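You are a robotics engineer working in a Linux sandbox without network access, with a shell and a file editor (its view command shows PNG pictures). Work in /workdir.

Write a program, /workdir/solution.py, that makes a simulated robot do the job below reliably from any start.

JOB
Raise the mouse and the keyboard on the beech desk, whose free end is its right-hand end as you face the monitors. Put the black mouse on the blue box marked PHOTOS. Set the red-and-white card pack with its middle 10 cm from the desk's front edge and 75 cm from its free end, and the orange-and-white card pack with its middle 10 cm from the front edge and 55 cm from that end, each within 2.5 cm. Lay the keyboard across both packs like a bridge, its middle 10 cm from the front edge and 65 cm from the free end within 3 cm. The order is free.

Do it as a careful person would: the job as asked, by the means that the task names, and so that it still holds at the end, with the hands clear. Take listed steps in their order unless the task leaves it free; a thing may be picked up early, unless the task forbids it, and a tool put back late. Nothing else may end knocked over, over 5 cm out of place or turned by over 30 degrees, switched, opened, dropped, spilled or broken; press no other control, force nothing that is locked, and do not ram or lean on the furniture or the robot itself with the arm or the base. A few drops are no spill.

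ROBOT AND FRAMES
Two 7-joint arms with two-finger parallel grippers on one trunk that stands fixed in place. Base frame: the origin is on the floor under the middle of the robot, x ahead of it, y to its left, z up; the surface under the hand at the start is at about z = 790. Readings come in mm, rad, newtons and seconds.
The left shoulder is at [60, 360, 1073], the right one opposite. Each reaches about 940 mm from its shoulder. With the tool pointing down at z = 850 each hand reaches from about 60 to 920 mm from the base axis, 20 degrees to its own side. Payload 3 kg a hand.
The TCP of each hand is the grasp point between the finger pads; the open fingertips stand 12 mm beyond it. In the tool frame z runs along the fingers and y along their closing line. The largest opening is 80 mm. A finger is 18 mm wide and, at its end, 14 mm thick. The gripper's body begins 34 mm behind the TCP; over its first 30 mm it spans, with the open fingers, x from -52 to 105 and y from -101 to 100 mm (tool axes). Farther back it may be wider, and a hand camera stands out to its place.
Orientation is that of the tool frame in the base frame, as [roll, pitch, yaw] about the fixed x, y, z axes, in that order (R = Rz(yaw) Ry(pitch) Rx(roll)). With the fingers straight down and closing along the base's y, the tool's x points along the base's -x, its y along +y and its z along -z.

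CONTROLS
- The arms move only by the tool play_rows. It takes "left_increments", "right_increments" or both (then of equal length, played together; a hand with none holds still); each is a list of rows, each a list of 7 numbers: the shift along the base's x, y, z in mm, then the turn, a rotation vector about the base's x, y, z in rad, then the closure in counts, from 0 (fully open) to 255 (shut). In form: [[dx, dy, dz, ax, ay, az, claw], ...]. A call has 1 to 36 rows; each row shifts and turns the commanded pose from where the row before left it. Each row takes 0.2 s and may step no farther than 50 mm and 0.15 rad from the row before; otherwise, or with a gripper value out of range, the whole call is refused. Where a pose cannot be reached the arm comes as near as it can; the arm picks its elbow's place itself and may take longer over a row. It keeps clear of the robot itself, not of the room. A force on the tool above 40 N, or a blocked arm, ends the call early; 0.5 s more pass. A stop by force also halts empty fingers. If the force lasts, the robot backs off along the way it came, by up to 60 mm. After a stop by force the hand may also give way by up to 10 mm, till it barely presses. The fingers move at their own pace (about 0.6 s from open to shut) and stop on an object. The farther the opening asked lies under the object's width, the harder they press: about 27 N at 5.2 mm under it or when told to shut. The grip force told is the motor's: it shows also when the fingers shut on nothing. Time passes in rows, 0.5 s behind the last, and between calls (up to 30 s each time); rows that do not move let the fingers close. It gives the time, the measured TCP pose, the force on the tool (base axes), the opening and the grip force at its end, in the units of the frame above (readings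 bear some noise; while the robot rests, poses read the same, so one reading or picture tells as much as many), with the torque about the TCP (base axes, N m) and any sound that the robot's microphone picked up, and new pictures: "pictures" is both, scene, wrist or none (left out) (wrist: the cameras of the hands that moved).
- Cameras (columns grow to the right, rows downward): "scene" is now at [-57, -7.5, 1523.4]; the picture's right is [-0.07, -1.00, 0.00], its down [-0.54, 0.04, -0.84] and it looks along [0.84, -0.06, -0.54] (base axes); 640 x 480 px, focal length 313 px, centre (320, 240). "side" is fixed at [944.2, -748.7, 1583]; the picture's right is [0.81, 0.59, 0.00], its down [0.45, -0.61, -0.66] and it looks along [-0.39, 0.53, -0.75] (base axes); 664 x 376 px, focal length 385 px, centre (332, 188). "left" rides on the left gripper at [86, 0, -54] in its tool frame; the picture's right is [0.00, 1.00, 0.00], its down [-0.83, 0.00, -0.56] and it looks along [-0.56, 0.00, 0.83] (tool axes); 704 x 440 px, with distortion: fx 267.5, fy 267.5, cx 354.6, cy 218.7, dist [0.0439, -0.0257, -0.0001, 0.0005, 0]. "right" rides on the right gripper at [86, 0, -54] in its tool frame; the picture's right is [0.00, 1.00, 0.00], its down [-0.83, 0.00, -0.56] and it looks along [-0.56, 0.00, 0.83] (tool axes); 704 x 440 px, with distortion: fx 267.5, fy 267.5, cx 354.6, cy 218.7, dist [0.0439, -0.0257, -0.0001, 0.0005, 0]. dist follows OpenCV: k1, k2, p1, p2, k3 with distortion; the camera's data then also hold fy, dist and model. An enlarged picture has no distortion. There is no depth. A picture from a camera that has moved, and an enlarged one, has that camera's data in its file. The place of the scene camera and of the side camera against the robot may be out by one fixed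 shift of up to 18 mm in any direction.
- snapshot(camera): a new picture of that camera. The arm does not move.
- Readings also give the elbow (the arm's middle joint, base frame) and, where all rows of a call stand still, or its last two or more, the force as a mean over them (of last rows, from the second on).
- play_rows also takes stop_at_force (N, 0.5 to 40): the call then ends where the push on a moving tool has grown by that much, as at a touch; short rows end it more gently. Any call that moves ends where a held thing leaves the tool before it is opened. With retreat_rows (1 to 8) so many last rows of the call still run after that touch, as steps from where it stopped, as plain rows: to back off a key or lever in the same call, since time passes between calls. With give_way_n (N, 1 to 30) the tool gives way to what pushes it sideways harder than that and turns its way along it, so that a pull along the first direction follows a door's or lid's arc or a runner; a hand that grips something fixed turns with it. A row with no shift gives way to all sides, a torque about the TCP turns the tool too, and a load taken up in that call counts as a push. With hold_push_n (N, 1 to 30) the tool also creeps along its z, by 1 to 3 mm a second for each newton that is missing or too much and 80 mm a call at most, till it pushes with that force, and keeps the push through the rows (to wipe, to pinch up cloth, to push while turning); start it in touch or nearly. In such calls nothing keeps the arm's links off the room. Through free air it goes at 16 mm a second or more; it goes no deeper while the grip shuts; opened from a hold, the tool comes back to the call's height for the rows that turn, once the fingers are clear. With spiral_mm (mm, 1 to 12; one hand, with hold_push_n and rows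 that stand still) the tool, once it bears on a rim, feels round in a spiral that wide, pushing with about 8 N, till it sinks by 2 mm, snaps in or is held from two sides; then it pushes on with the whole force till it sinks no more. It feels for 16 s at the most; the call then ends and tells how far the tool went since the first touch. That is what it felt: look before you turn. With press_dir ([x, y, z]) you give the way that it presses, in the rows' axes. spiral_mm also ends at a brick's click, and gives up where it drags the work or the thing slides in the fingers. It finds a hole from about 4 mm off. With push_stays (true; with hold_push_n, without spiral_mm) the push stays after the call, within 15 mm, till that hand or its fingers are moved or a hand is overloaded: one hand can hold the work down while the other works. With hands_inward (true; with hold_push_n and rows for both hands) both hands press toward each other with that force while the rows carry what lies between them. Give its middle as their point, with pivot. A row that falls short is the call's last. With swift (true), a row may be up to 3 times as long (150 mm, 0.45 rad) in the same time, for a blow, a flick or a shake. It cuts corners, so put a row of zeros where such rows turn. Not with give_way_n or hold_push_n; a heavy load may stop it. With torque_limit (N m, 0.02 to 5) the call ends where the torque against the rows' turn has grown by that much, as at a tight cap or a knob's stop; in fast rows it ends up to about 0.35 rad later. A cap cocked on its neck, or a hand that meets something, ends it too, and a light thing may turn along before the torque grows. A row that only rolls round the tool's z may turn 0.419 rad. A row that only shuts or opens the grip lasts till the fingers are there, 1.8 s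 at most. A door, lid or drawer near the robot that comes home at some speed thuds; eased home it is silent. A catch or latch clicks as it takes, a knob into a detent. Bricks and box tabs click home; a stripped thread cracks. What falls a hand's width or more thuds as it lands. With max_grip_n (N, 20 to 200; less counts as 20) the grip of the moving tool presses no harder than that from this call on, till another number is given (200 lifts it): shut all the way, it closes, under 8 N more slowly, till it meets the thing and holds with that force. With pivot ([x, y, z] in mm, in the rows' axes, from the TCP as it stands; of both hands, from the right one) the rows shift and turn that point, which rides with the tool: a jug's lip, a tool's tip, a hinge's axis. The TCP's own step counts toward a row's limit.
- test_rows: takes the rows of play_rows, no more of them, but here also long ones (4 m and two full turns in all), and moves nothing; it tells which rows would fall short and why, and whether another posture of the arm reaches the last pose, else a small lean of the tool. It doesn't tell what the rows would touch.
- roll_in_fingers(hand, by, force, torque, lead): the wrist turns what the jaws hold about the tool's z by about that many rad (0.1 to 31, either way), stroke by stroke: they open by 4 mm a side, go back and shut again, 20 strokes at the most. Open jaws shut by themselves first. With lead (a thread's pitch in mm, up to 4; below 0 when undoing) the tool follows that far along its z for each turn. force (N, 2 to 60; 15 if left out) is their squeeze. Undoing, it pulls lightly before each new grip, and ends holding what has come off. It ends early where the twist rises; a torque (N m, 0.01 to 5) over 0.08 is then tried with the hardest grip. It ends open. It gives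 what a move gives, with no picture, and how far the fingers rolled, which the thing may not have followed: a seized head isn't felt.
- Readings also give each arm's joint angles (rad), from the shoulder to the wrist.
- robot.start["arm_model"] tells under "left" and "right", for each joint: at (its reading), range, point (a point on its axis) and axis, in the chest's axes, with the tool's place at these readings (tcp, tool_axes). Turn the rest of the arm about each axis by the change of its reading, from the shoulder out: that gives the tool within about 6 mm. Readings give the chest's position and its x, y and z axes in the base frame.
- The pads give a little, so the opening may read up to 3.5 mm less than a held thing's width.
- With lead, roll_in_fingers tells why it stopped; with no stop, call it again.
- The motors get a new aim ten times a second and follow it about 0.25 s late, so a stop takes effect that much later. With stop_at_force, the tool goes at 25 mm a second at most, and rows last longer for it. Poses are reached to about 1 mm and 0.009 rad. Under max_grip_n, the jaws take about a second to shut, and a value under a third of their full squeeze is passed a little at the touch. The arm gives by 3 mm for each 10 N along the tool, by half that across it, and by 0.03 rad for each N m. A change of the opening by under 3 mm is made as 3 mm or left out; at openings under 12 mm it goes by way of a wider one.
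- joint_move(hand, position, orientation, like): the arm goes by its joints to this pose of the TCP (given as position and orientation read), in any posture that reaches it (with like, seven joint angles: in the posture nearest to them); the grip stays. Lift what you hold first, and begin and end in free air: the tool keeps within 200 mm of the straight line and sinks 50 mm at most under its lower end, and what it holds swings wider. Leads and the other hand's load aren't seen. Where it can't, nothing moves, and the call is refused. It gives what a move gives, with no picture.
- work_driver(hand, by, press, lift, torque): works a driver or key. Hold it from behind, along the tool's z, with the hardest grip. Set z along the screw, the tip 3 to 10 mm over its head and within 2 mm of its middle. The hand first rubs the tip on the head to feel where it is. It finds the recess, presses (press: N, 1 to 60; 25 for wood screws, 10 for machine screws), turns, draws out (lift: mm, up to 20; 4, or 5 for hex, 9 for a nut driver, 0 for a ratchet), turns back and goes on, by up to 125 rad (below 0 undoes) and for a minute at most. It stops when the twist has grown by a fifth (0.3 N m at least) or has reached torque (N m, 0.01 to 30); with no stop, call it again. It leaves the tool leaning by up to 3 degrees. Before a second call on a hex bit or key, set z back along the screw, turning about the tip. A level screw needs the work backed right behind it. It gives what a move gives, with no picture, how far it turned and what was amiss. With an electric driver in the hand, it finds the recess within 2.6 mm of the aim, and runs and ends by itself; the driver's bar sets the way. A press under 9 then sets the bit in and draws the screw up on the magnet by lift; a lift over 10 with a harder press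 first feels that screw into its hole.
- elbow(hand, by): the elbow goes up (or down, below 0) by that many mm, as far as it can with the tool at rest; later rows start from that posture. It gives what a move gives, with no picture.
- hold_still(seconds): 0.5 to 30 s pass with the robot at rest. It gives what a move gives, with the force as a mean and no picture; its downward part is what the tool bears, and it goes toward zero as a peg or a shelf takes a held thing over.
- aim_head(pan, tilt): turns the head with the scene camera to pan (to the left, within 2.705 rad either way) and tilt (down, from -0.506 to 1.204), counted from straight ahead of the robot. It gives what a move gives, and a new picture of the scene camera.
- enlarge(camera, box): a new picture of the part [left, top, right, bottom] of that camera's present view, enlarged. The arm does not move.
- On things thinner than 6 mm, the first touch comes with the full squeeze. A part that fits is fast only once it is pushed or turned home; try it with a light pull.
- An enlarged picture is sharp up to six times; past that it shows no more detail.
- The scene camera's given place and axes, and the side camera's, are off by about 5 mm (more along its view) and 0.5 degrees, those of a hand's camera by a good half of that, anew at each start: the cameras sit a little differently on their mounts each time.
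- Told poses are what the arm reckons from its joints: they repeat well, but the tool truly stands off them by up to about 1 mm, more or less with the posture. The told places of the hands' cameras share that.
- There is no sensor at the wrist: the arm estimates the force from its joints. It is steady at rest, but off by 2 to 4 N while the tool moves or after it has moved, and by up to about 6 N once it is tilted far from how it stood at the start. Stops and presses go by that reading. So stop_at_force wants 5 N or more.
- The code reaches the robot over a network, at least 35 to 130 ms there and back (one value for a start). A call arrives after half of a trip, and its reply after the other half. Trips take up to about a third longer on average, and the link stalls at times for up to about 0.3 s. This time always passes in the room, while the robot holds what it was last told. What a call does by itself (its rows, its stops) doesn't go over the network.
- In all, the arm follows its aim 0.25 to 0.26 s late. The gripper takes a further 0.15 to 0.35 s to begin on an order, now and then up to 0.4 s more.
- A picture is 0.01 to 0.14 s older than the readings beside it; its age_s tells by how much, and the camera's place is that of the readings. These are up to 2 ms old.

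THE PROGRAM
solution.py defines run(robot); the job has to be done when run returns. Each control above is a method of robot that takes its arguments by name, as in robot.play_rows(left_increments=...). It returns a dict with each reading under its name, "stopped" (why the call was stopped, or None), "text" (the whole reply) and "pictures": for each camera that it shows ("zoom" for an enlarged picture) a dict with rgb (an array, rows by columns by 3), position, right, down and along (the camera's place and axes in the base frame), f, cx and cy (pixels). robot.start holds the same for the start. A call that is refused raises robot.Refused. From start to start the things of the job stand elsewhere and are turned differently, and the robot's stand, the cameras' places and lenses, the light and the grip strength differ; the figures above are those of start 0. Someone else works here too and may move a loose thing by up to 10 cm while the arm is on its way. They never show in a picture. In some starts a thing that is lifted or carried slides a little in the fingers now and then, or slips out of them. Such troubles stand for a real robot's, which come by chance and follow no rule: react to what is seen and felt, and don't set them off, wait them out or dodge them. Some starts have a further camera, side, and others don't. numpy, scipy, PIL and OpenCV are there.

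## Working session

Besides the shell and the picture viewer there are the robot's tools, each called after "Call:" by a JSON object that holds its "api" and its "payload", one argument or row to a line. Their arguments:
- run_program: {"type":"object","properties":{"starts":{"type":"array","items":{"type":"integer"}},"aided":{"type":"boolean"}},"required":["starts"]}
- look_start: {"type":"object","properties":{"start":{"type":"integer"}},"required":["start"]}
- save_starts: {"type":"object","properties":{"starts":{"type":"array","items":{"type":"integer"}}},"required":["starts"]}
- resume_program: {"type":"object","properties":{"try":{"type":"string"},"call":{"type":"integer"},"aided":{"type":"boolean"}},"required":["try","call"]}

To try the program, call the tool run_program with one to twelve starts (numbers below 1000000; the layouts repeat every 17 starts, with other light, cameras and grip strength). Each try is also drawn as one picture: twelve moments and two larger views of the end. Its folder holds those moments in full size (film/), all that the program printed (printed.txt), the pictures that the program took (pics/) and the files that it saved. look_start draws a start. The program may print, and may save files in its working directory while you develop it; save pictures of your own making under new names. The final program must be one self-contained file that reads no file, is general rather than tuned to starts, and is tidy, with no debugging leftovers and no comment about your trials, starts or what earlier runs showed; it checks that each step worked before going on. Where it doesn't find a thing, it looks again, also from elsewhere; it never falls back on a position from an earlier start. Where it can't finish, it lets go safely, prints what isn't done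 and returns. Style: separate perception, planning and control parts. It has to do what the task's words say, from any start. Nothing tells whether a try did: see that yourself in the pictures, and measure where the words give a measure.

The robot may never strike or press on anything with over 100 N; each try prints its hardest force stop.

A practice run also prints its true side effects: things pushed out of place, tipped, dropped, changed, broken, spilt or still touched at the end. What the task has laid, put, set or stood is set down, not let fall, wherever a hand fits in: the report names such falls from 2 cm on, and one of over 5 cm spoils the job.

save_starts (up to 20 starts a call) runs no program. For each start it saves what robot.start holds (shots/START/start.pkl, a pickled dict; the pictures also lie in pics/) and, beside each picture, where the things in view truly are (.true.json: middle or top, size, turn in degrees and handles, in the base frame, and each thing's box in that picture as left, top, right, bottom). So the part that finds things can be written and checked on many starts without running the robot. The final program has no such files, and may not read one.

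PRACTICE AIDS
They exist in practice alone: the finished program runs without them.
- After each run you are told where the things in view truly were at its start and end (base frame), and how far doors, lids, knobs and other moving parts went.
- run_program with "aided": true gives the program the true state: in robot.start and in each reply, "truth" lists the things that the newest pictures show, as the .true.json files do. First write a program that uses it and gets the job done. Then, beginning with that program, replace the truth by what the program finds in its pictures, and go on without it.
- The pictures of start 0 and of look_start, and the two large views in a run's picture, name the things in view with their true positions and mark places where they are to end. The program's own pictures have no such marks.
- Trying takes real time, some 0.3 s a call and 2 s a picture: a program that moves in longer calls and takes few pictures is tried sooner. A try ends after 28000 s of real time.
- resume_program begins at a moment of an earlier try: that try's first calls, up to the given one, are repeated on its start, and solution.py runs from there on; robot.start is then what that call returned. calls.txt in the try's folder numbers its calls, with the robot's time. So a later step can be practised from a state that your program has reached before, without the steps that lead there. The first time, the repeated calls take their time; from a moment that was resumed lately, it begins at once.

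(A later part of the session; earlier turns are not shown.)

View /workdir/pics/m.png

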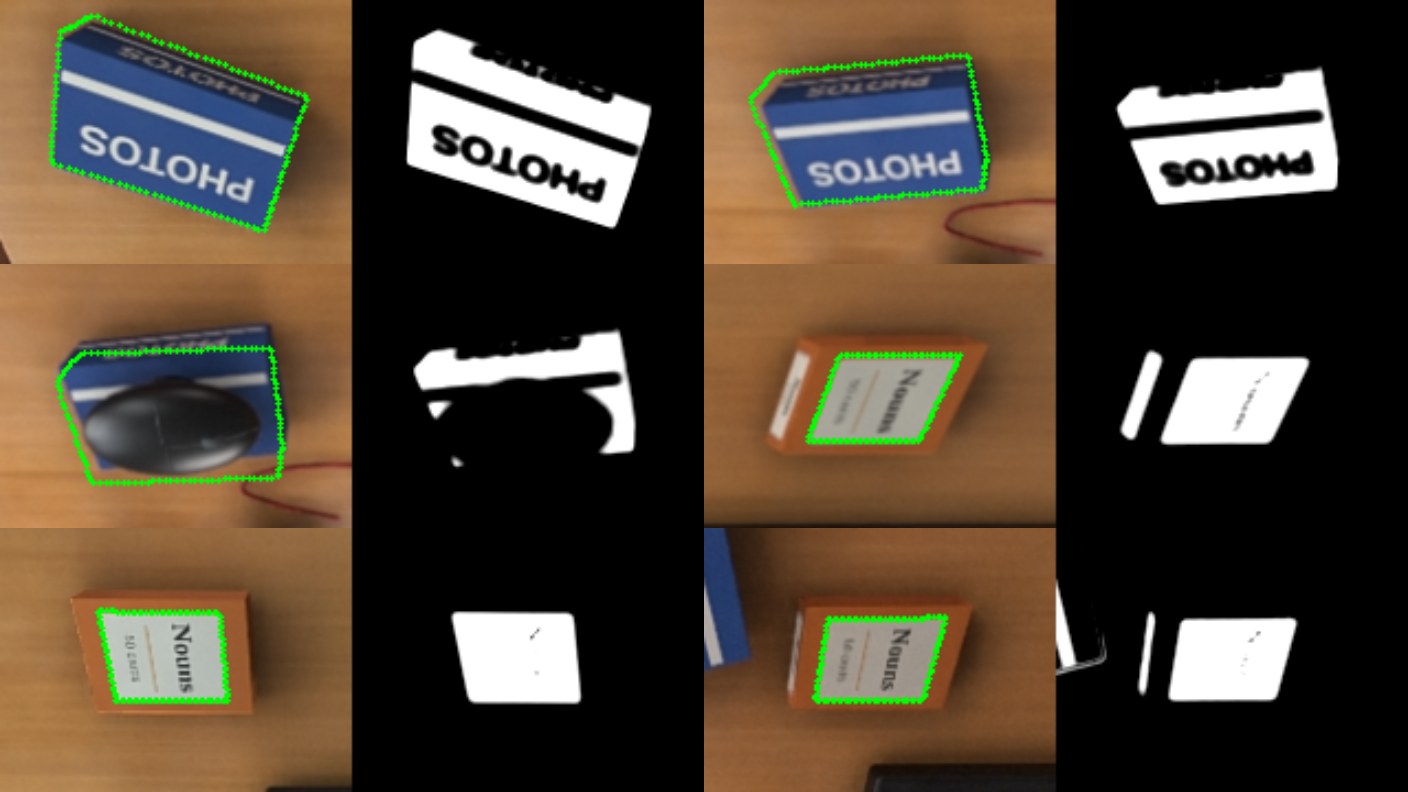

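```bash
cd /workdir/dev && wc -l src/*.py && cat src/a_head.py && cat src/b_perc.py
```

```text
  164 src/a_head.py
  329 src/b_perc.py
  201 src/c_plan.py
  376 src/d_ctrl.py
 1070 total
"""Raise the mouse onto the PHOTOS box and the keyboard onto the two card packs.

The robot surveys the desk with both hand cameras, picks the next thing that is not yet in its
place, moves it and surveys again, until everything is in place. Packs and mouse are gripped
with one hand; the keyboard is clamped end to end between the backs of both hands' fingers.

Lengths are in mm, angles in rad and forces in N; places are in the robot's base frame.
"""
import math
from collections import Counter
from dataclasses import dataclass, replace
from itertools import product

import cv2
import numpy as np
from scipy.spatial.transform import Rotation

DESK_Z = 790.0
HANDS = ("left", "right")
SIDE = {"left": 1, "right": -1}


class Setback(Exception):
    """A step did not go as planned."""


# ---------------------------------------------------------------------------------------------
# Geometry and the things of the job
# ---------------------------------------------------------------------------------------------

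def turn(axis, angle):
    return Rotation.from_euler(axis, angle).as_matrix()


def nearest_turn(angle, target):
    """The angle nearest to target that differs from the given one by half turns."""
    return target + (angle - target + math.pi / 2) % math.pi - math.pi / 2


def lattice(xs, ys, zs):
    return np.array(list(product(xs, ys, zs)), float)


def block(length, width, low, high):
    return lattice((-length / 2, length / 2), (-width / 2, width / 2), (low, high))


def egg(length, width, height):
    around, up = np.meshgrid(np.linspace(0, 2 * math.pi, 48), np.linspace(-1.5, 1.5, 25))
    ball = np.stack([np.cos(around) * np.cos(up), np.sin(around) * np.cos(up), np.sin(up) + 1], -1)
    return ball.reshape(-1, 3) * [length / 2, width / 2, height / 2]


@dataclass(frozen=True, eq=False)
class Kind:
    """A kind of thing. Its own x runs along its length, its z up from its underside."""
    name: str
    length: float
    width: float
    height: float
    colours: tuple      # of the part whose outline shows best
    shape: np.ndarray   # points that span that part


ORANGE = Kind("orange-and-white pack", 95, 65, 22, ("white",), block(67, 51, 21.9, 22))
RED = Kind("red-and-white pack", 95, 65, 22, ("red", "white"), block(95, 65, 0, 22))
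BOX = Kind("PHOTOS box", 130, 80, 40, ("blue",), block(130, 80, 0, 40))
MOUSE = Kind("mouse", 112, 66, 40, ("black",), egg(112, 66, 40))
KEYBOARD = Kind("keyboard", 430, 135, 24, ("slate",), block(428, 133, 15, 23))
PACKS = (ORANGE, RED)
KEY_TOP = 37


@dataclass(frozen=True)
class Thing:
    """A thing at a place: its middle, the way of its length and the height of its underside."""
    kind: Kind
    x: float
    y: float
    yaw: float
    base: float = DESK_Z

    @property
    def xy(self):
        return np.array([self.x, self.y])

    @property
    def top(self):
        return self.base + self.kind.height

    @property
    def raised(self):
        return self.base > DESK_Z + 1

    def to_base(self, points):
        return np.asarray(points, float) @ turn("z", self.yaw).T + [self.x, self.y, self.base]

    def to_own(self, points):
        return (np.asarray(points, float) - [self.x, self.y, self.base]) @ turn("z", self.yaw)

    def distance(self, other):
        return float(np.linalg.norm(self.xy - other.xy))

    def change(self, other):
        """How far its ends lie from those of the same thing at another place."""
        swing = abs(nearest_turn(other.yaw - self.yaw, 0)) * self.kind.length / 2
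        return max(self.distance(other), swing)

    def covers(self, xy, margin=0.0):
        u, v, _ = self.to_own([*xy, 0])
        return abs(u) < self.kind.length / 2 + margin and abs(v) < self.kind.width / 2 + margin


@dataclass(frozen=True)
class Desk:
    """The desk's corner between its front edge and its free end, and the way into its depth."""
    x: float
    y: float
    yaw: float

    def point(self, depth, along):
        """The place so far from the front edge and so far from the free end."""
        return turn("z", self.yaw)[:2, :2] @ [depth, along] + [self.x, self.y]

    def measure(self, xy):
        return (np.asarray(xy, float) - [self.x, self.y]) @ turn("z", self.yaw)[:2, :2]


@dataclass(frozen=True, eq=False)
class Pose:
    """A place and the axes of a tool."""
    position: np.ndarray
    axes: np.ndarray

    def to_base(self, points):
        return np.asarray(points, float) @ self.axes.T + self.position

    def shifted(self, shift):
        return Pose(self.position + shift, self.axes)

    def lifted(self, height):
        return self.shifted([0, 0, height])

    def backed(self, distance):
        return self.shifted(-distance * self.axes[:, 2])


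def pointing_down(yaw=0.0, lean=0.0, roll=0.0):
    """Tool axes with the camera behind the fingers; lean tips them ahead, roll to the left."""
    return turn("z", yaw) @ turn("y", -lean) @ turn("x", roll) @ np.diag([-1.0, 1.0, -1.0])


def finger_points(opening, side):
    """The edges of one finger in tool axes."""
    profile = ((0, 12), (14, 12), (16, 0), (20, -12), (25, -25), (28, -36), (0, -36))
    return np.array([[x, side * (opening / 2 + y), z] for x in (-9, 0, 9) for y, z in profile])


def hand_points(opening):
    """The surfaces of a hand that face its work, in tool axes."""
    return np.vstack([finger_points(opening, -1), finger_points(opening, 1),
                      lattice((-20, 0, 20), np.linspace(-101, 101, 15), (-36,)),
                      lattice((-52, 40, 60, 80, 95, 110), (-18, 0, 18), (-50,))])


# ---------------------------------------------------------------------------------------------
# Perception
# ---------------------------------------------------------------------------------------------

CELL = 3.0
EDGE_ROUNDING = 7.0
LEAST_MERIT = {ORANGE: 0.25, RED: 0.2, BOX: 0.1, MOUSE: 0.3, KEYBOARD: 0.2}
LEAST_SUPPORT = {ORANGE: 0.6, RED: 0.5, BOX: 0.45, MOUSE: 0.55, KEYBOARD: 0.3}


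def ramp(value, width):
    return np.clip(0.5 + value / width, 0, 1)


def colour_maps(rgb):
    """How much each pixel has of each colour (0 to 1), judged against the wood in the picture."""
    logs = np.log(cv2.GaussianBlur(rgb.astype(np.float32), (0, 0), 0.8) + 10)
    reddish, yellowish = logs[..., 0] - logs[..., 1], logs[..., 1] - logs[..., 2]
    light = logs.max(-1)
    wood = (reddish > 0.15) & (yellowish > reddish + 0.03) & (yellowish < 0.7) & (light > 4.3)
    if wood.mean() < 0.01:
        wood = np.ones_like(wood)
    reddish, yellowish, light = (c - np.median(c[wood]) for c in (reddish, yellowish, light))
    pale = ramp(-yellowish - 0.22, 0.2)
    red = ramp(reddish - yellowish - 0.55, 0.4) * pale
    blue = ramp(-reddish - yellowish - 1.15, 0.4)
    orange = ramp(reddish - 0.55 * yellowish - 0.075, 0.07) * (1 - pale)
    grey = pale * (1 - red) * (1 - blue)
    return {"red": red, "blue": blue, "orange": orange,
            "white": grey * ramp(light + 0.5, 0.4),
            "black": np.maximum(grey * ramp(-light - 0.1, 0.6), ramp(-light - 1.3, 0.4) * (1 - blue)),
            "slate": grey * ramp(0.05 - light, 0.4),
            "dark": ramp(-light - 0.75, 1.1) * (1 - blue),
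            "wood": (1 - pale) * (1 - orange) * ramp(light + 0.6, 0.5)}


class View:
    """One picture with its camera."""

    def __init__(self, picture, shift=0.0):
        self.axes = np.array([picture["right"], picture["down"], picture["along"]], float)
        self.position = np.array(picture["position"], float) + shift * self.axes[0]
        self.focus = np.array([picture["f"], picture.get("fy", picture["f"])], float)
        self.centre = np.array([picture["cx"], picture["cy"]], float)
        self.distortion = np.array(picture.get("dist", np.zeros(5)), float)
        self.maps = colour_maps(picture["rgb"])
        self.clear = np.zeros(picture["rgb"].shape[:2], np.float32)
        self.clear[3:-3, 3:-3] = 1

    def directions(self, points):
        """Places in an ideal picture of focal length 1."""
        local = (np.asarray(points, float) - self.position) @ self.axes.T
        return local[..., :2] / np.maximum(local[..., 2:], 1e-3 * np.abs(local).sum(-1, keepdims=True))

    def project(self, points):
        ideal = np.clip(self.directions(points), -2, 2)
        x, y = ideal[..., 0], ideal[..., 1]
        k1, k2, p1, p2, k3 = self.distortion
        r2 = np.minimum(x * x + y * y, 2.8)
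        gain = 1 + r2 * (k1 + r2 * (k2 + r2 * k3))
        bent = np.stack([x * gain + 2 * p1 * x * y + p2 * (r2 + 2 * x * x),
                         y * gain + 2 * p2 * x * y + p1 * (r2 + 2 * y * y)], -1)
        return bent * self.focus + self.centre

    def covered_by(self, points, margin):
        """The pixels that a convex body covers, and so many more all round."""
        mask = np.zeros(self.clear.shape, np.uint8)
        rim = np.round(self.project(outline(self, points)[0])).astype(np.int32)
        cv2.fillPoly(mask, [rim], 1)
        cv2.polylines(mask, [rim], True, 1, 2 * margin + 1)
        return mask > 0

    def hide(self, points):
        self.clear[self.covered_by(points, 8)] = 0

    def mix(self, colours):
        return np.minimum(sum(self.maps[colour] for colour in colours), 1)

    @staticmethod
    def sample(image, pixels):
        pixels = pixels.astype(np.float32)
        return cv2.remap(image, pixels[..., 0], pixels[..., 1], cv2.INTER_LINEAR)


class TopView:
    """Colours on a level plane, merged from several views; nearer cameras count more."""

    def __init__(self, views, low, high, z):
        self.low = np.asarray(low, float)
        x, y = np.meshgrid(*(np.arange(a, b, CELL) for a, b in zip(low, high)), indexing="ij")
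        self.points = np.stack([x, y, np.full_like(x, z)], -1)
        self.looks = []
        for view in views:
            pixels = view.project(self.points)
            nearness = (300 / np.linalg.norm(self.points - view.position, axis=-1)) ** 6
            self.looks.append((view, pixels, (view.sample(view.clear, pixels) > 0.99) * nearness))
        self.weight = sum(weight for _, _, weight in self.looks)
        self.seen = self.weight > 1e-4

    def colour(self, colours, unseen=0.0):
        total = sum(view.sample(view.mix(colours), pixels) * weight for view, pixels, weight in self.looks)
        return np.where(self.seen, total / np.maximum(self.weight, 1e-9), unseen).astype(np.float32)


def pattern(kind, yaw):
    """The patches of a thing seen from above: (colours, whether they belong there, mask)."""
    reach = math.ceil((math.hypot(kind.length, kind.width) / 2 + 25) / CELL)
    x, y = np.meshgrid(*[np.arange(-reach, reach + 1) * CELL] * 2, indexing="ij")
    u, v = x * math.cos(yaw) + y * math.sin(yaw), y * math.cos(yaw) - x * math.sin(yaw)

    def within(grow):
        a, b = u / (kind.length / 2 + grow), v / (kind.width / 2 + grow)
        return np.hypot(a, b) < 1 if kind is MOUSE else np.maximum(abs(a), abs(b)) < 1

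    if kind is ORANGE:
        label = (abs(u) < 33) & (abs(v) < 25)
        return [(("orange",), True, within(0) & ~label), (("white",), True, label),
                (("white",), False, within(0) & ~label)]
    if kind is RED:
        band = within(0) & (v > kind.width / 2 - 17)
        return [(("red",), True, band), (("white",), True, within(0) & ~band),
                (("red", "white"), False, within(12) & ~within(0))]
    colours = ("blue",) if kind is BOX else ("black",)
    return [(colours, True, within(0)), (colours, False, within(20) & ~within(4))]


def likely_places(kind, views, base, low, high, count=3):
    """The best few matches of a thing's pattern between two corners, with their scores."""
    margin = math.hypot(kind.length, kind.width) / 2 + 25
    levels = {MOUSE: (0.5,), BOX: (0.1, 1.0), KEYBOARD: (0.3, 1.0)}.get(kind, (1.0,))
    slices = [TopView(views, np.subtract(low, margin), np.add(high, margin), base + level * kind.height)
              for level in levels]
    top = slices[-1]
    layers = [np.mean([cut.colour(colours, unseen=0.0) for cut in slices], 0) if wanted else
              1 - np.min([cut.colour(colours, unseen=0.4) for cut in slices], 0)
              for colours, wanted, _ in pattern(kind, 0)]
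    yaws = np.radians(np.arange(0, 360 if kind is RED else 180, 4 if kind is KEYBOARD else 10))
    scores = np.ones((len(yaws),) + top.seen.shape, np.float32)
    for score, yaw in zip(scores, yaws):
        for layer, (_, _, mask) in zip(layers, pattern(kind, yaw)):
            score *= cv2.filter2D(layer, -1, mask.astype(np.float32) / np.float32(mask.sum()))
    places = top.points[..., :2]
    best = scores.max(0) * np.all((places >= low) & (places <= high), -1) * top.seen
    found = []
    for _ in range(count):
        cell = np.unravel_index(best.argmax(), best.shape)
        if best[cell] < 0.1 or (found and best[cell] < 0.6 * found[0][1]):
            break
        found.append((Thing(kind, *places[cell], yaws[scores[:, cell[0], cell[1]].argmax()], base), best[cell]))
        best = best * (np.linalg.norm(places - places[cell], axis=-1) > kind.width * 0.7)
    return found


def outline(view, points, count=120):
    """Evenly spread points on the outline of a convex body, and a small step along it at each."""
    ring = points[cv2.convexHull(view.directions(points).astype(np.float32), returnPoints=False)[:, 0]]
    ring = np.vstack([ring, ring[:1]])
    run = np.r_[0, np.cumsum(np.linalg.norm(np.diff(ring, axis=0), axis=1))]
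    at = (np.arange(count) + 0.5) / count * run[-1]
    spot, ahead = (np.stack([np.interp(s, run, ring[:, i]) for i in range(3)], -1) for s in (at, at + 0.5))
    return spot, ahead


def edge_offsets(view, inside, spot, ahead, search):
    """For outline points: the outward normal in the picture, the pixels per mm, the mm to the
    nearby edge, that edge's contrast, and whether the point is in view."""
    pixels = view.project(spot)
    way = view.project(ahead) - pixels
    normal = np.stack([way[:, 1], -way[:, 0]], -1) / np.maximum(np.linalg.norm(way, axis=1), 1e-9)[:, None]
    scale = view.focus[0] / np.maximum((spot - view.position) @ view.axes[2], 50)
    steps = np.arange(-30, 31)
    offsets = steps * np.maximum(0.5 / scale, 0.5)[:, None]
    probes = pixels[:, None] + (offsets * scale[:, None])[..., None] * normal[:, None]
    clear = view.sample(view.clear, probes) > 0.99
    visible = clear[:, np.abs(steps) <= 6].all(1)
    fall = cv2.filter2D(view.sample(inside, probes), -1, np.float32([[1] * 6 + [0] + [-1] * 6]) / 6)
    fall *= clear & (np.abs(offsets) <= search)
    pick = np.arange(len(spot)), (fall * (1 - 0.3 * np.abs(offsets) / search)).argmax(1)
    return normal, scale, offsets[pick], fall[pick] * visible, visible


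def compare_outline(thing, view, inside, search):
    """For each outline point: how it moves outward with the thing's own x, y and turn, the mm to
    the edge seen, that edge's contrast, how much the point counts, and whether it is in view."""
    spot, ahead = outline(view, thing.to_base(thing.kind.shape))
    normal, scale, offset, contrast, visible = edge_offsets(view, inside, spot, ahead, search)
    along, across, up = turn("z", thing.yaw).T
    swing = np.cross(up, spot - [thing.x, thing.y, 0]) / (thing.kind.length / 2)
    motion = np.stack([((view.project(spot + step) - view.project(spot)) * normal).sum(1) / scale
                       for step in (along, across, swing)], -1)
    nearness = (300 / np.linalg.norm(spot - view.position, axis=1)) ** 4
    return motion, offset, contrast, nearness, visible


def fit_outline(thing, views):
    """Shift and turn a thing till its outline lies on the edges in the pictures.

    Gives the thing, and the share of its ends or of its sides (the lesser) that edges bear out.
    """
    insides = [view.mix(thing.kind.colours) for view in views]
    for search in (14, 10, 7, 5, 5, 5):
        motion, offset, contrast, nearness, visible = map(np.concatenate, zip(
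            *(compare_outline(thing, view, inside, search) for view, inside in zip(views, insides))))
        weight = nearness * np.maximum(contrast - 0.15, 0)
        step = np.zeros(3)
        for _ in range(4):
            trust = weight / (weight.sum() + 1e-9) / (1 + (2 * (offset - motion @ step) / search) ** 2)
            step = np.linalg.solve((motion.T * trust) @ motion + 0.002 * np.eye(3), (motion.T * trust) @ offset)
        x, y, _ = thing.to_base([step[0], step[1], 0])
        thing = replace(thing, x=x, y=y, yaw=thing.yaw + step[2] / (thing.kind.length / 2))
    facing = motion[:, :2].T ** 2 / ((motion[:, :2] ** 2).sum(1) + 1e-9) * nearness
    borne = ramp(contrast - 0.3, 0.2) * ramp(4 - np.abs(offset), 2)
    return thing, float(np.min(facing @ borne / (facing @ np.where(visible, 1, 0.1) + 1e-9)))


def loneness(thing, views, known):
    """The share of the dark patch round a thing that is its own: little for a cup of the headphones."""
    view = min(views, key=lambda view: np.linalg.norm(view.position[:2] - thing.xy))
    dark = view.maps["dark"] > 0.4
    for other in known:
        dark &= ~view.covered_by(other.to_base(block(other.kind.length + 24, other.kind.width + 24, 0, 40)), 2)
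    body = view.covered_by(thing.to_base(thing.kind.shape), 1)
    labels = cv2.connectedComponents((dark | body).astype(np.uint8))[1]
    return body.sum() / max((labels == labels[body].max(initial=1)).sum(), 1)


def find(kind, views, low, high, base=DESK_Z, known=()):
    """The thing of this kind whose middle lies between two corners, or None."""
    best, best_merit = None, LEAST_MERIT[kind]
    for guess, score in likely_places(kind, views, base, low, high):
        thing, support = fit_outline(guess, views)
        merit = score * support
        if kind is MOUSE and not thing.raised:
            merit *= max(loneness(thing, views, known), 0.5)
        if merit > best_merit:
            best, best_merit = thing, merit
    return best


def find_near(thing, views, known=(), reach=130):
    return find(thing.kind, views, thing.xy - reach, thing.xy + reach, thing.base, known)


def follow(thing, views):
    """The thing as the pictures show it, if it is still about where it was; else None."""
    seen, support = fit_outline(thing, views)
    return seen if support >= LEAST_SUPPORT[thing.kind] else None


def camera_shift(pictures):
    """How far a hand's camera sits to the right of its told place: the fingers mirror about the tool."""
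    edges = []
    for picture in pictures:
        grey = cv2.GaussianBlur(np.log(picture["rgb"].astype(np.float32).mean(-1) + 30), (0, 0), 1.0)
        edges.append(np.sqrt(np.abs(cv2.Sobel(grey, -1, 1, 0))))
    fixed = np.min(edges, 0)
    fixed -= cv2.blur(fixed, (15, 1))
    f, cx, cy = (pictures[0][key] for key in ("f", "cx", "cy"))
    aside, rows = np.meshgrid(np.arange(0.3 * f, 0.72 * f), np.arange(cy + 0.28 * f, cy + 0.56 * f))

    def strip(middle, side):
        return View.sample(fixed, np.stack([middle + side * aside, rows], -1))

    offsets = np.arange(-20, 20.1, 0.5)
    likeness = [(strip(cx + offset, -1) * strip(cx + offset, 1)).sum() for offset in offsets]
    finger_depth = 95
    return -offsets[np.argmax(likeness)] / f * finger_depth


def find_desk(views):
    """The desk's corner, from the long rising edge of its wood and from where that edge ends."""
    top = TopView(views, (250, -1100), (1000, 700), DESK_Z)
    wood, laden = (top.colour(colours, unseen=np.nan) for colours in (("wood",), ("wood", "blue")))
    depths, alongs = np.arange(280, 800, 1.5), np.arange(-1050, 650, CELL)

    def turned(layer, yaw):
        grid = np.stack(np.meshgrid(depths, alongs, indexing="ij"), -1) @ turn("z", yaw)[:2, :2].T
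        cells = ((grid - top.low) / CELL).astype(np.float32)
        return cv2.remap(layer, cells[..., 1], cells[..., 0], cv2.INTER_LINEAR, borderValue=np.nan)

    def rise(image, axis, span):
        steps = sum(np.roll(image, -k, axis) - np.roll(image, k, axis) for k in range(1, span + 1))
        return np.nan_to_num(steps / span)

    def straightness(yaw):
        return rise(turned(wood, yaw), 0, 3).sum(1).max()

    yaw = max(np.radians(np.arange(-20, 21)), key=straightness)
    yaw = max(yaw + np.radians(np.arange(-0.8, 0.9, 0.2)), key=straightness)
    image = turned(wood, yaw)
    row = rise(image, 0, 3).sum(1).argmax()
    covered = np.nan_to_num(turned(laden, yaw))
    edge = covered[row + 3:row + 20].mean(0) - covered[row - 16:row - 10].mean(0)
    ending = np.cumsum((edge - 0.3)[::-1])[::-1].argmax()
    across = rise(image[row + 5:row + 130], 1, 3).mean(0) * (np.abs(alongs - alongs[ending]) < 40)
    if edge[ending:].sum() * CELL < 400 or across.max() < 0.3:
        return None
    x, y, _ = turn("z", yaw) @ [depths[row], alongs[across.argmax()] - EDGE_ROUNDING, 0]
    return Desk(x, y, yaw)


def find_mouse_on(box, views):
    """The box and the mouse on it, if the views show the two about where the box is said to be."""
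    mouse = box and find_near(Thing(MOUSE, box.x, box.y, 0, box.top), views, reach=60)
    if not mouse or not box.covers(mouse.xy):
        return None
    for view in views:
        view.hide(mouse.to_base(MOUSE.shape))
    box = follow(box, views)
    return box and {BOX: box, MOUSE: mouse}


def find_things(views, desk, before):
    """All things of the job that the views show; before tells where they were seen or put last."""
    area = np.array([desk.point(depth, along) for depth in (0, 440) for along in (0, 1250)])
    low, high = area.min(0), area.max(0)
    keyboard, box = (find(kind, views, low, high) for kind in (KEYBOARD, BOX))
    things = {KEYBOARD: keyboard, BOX: box}
    for kind in PACKS:
        hidden = keyboard and kind in before and keyboard.covers(before[kind].xy)
        things[kind] = before[kind] if hidden else find(kind, views, low, high)
    if keyboard and all(things[kind] and keyboard.covers(things[kind].xy) for kind in PACKS):
        things[KEYBOARD] = find_near(replace(keyboard, base=things[RED].top), views, reach=40)
    known = [thing for thing in things.values() if thing]
    things.update(find_mouse_on(before.get(BOX), views) or find_mouse_on(box, views)
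                  or {MOUSE: find(MOUSE, views, low, high, known=known)})
    return {kind: thing for kind, thing in things.items() if thing}
```

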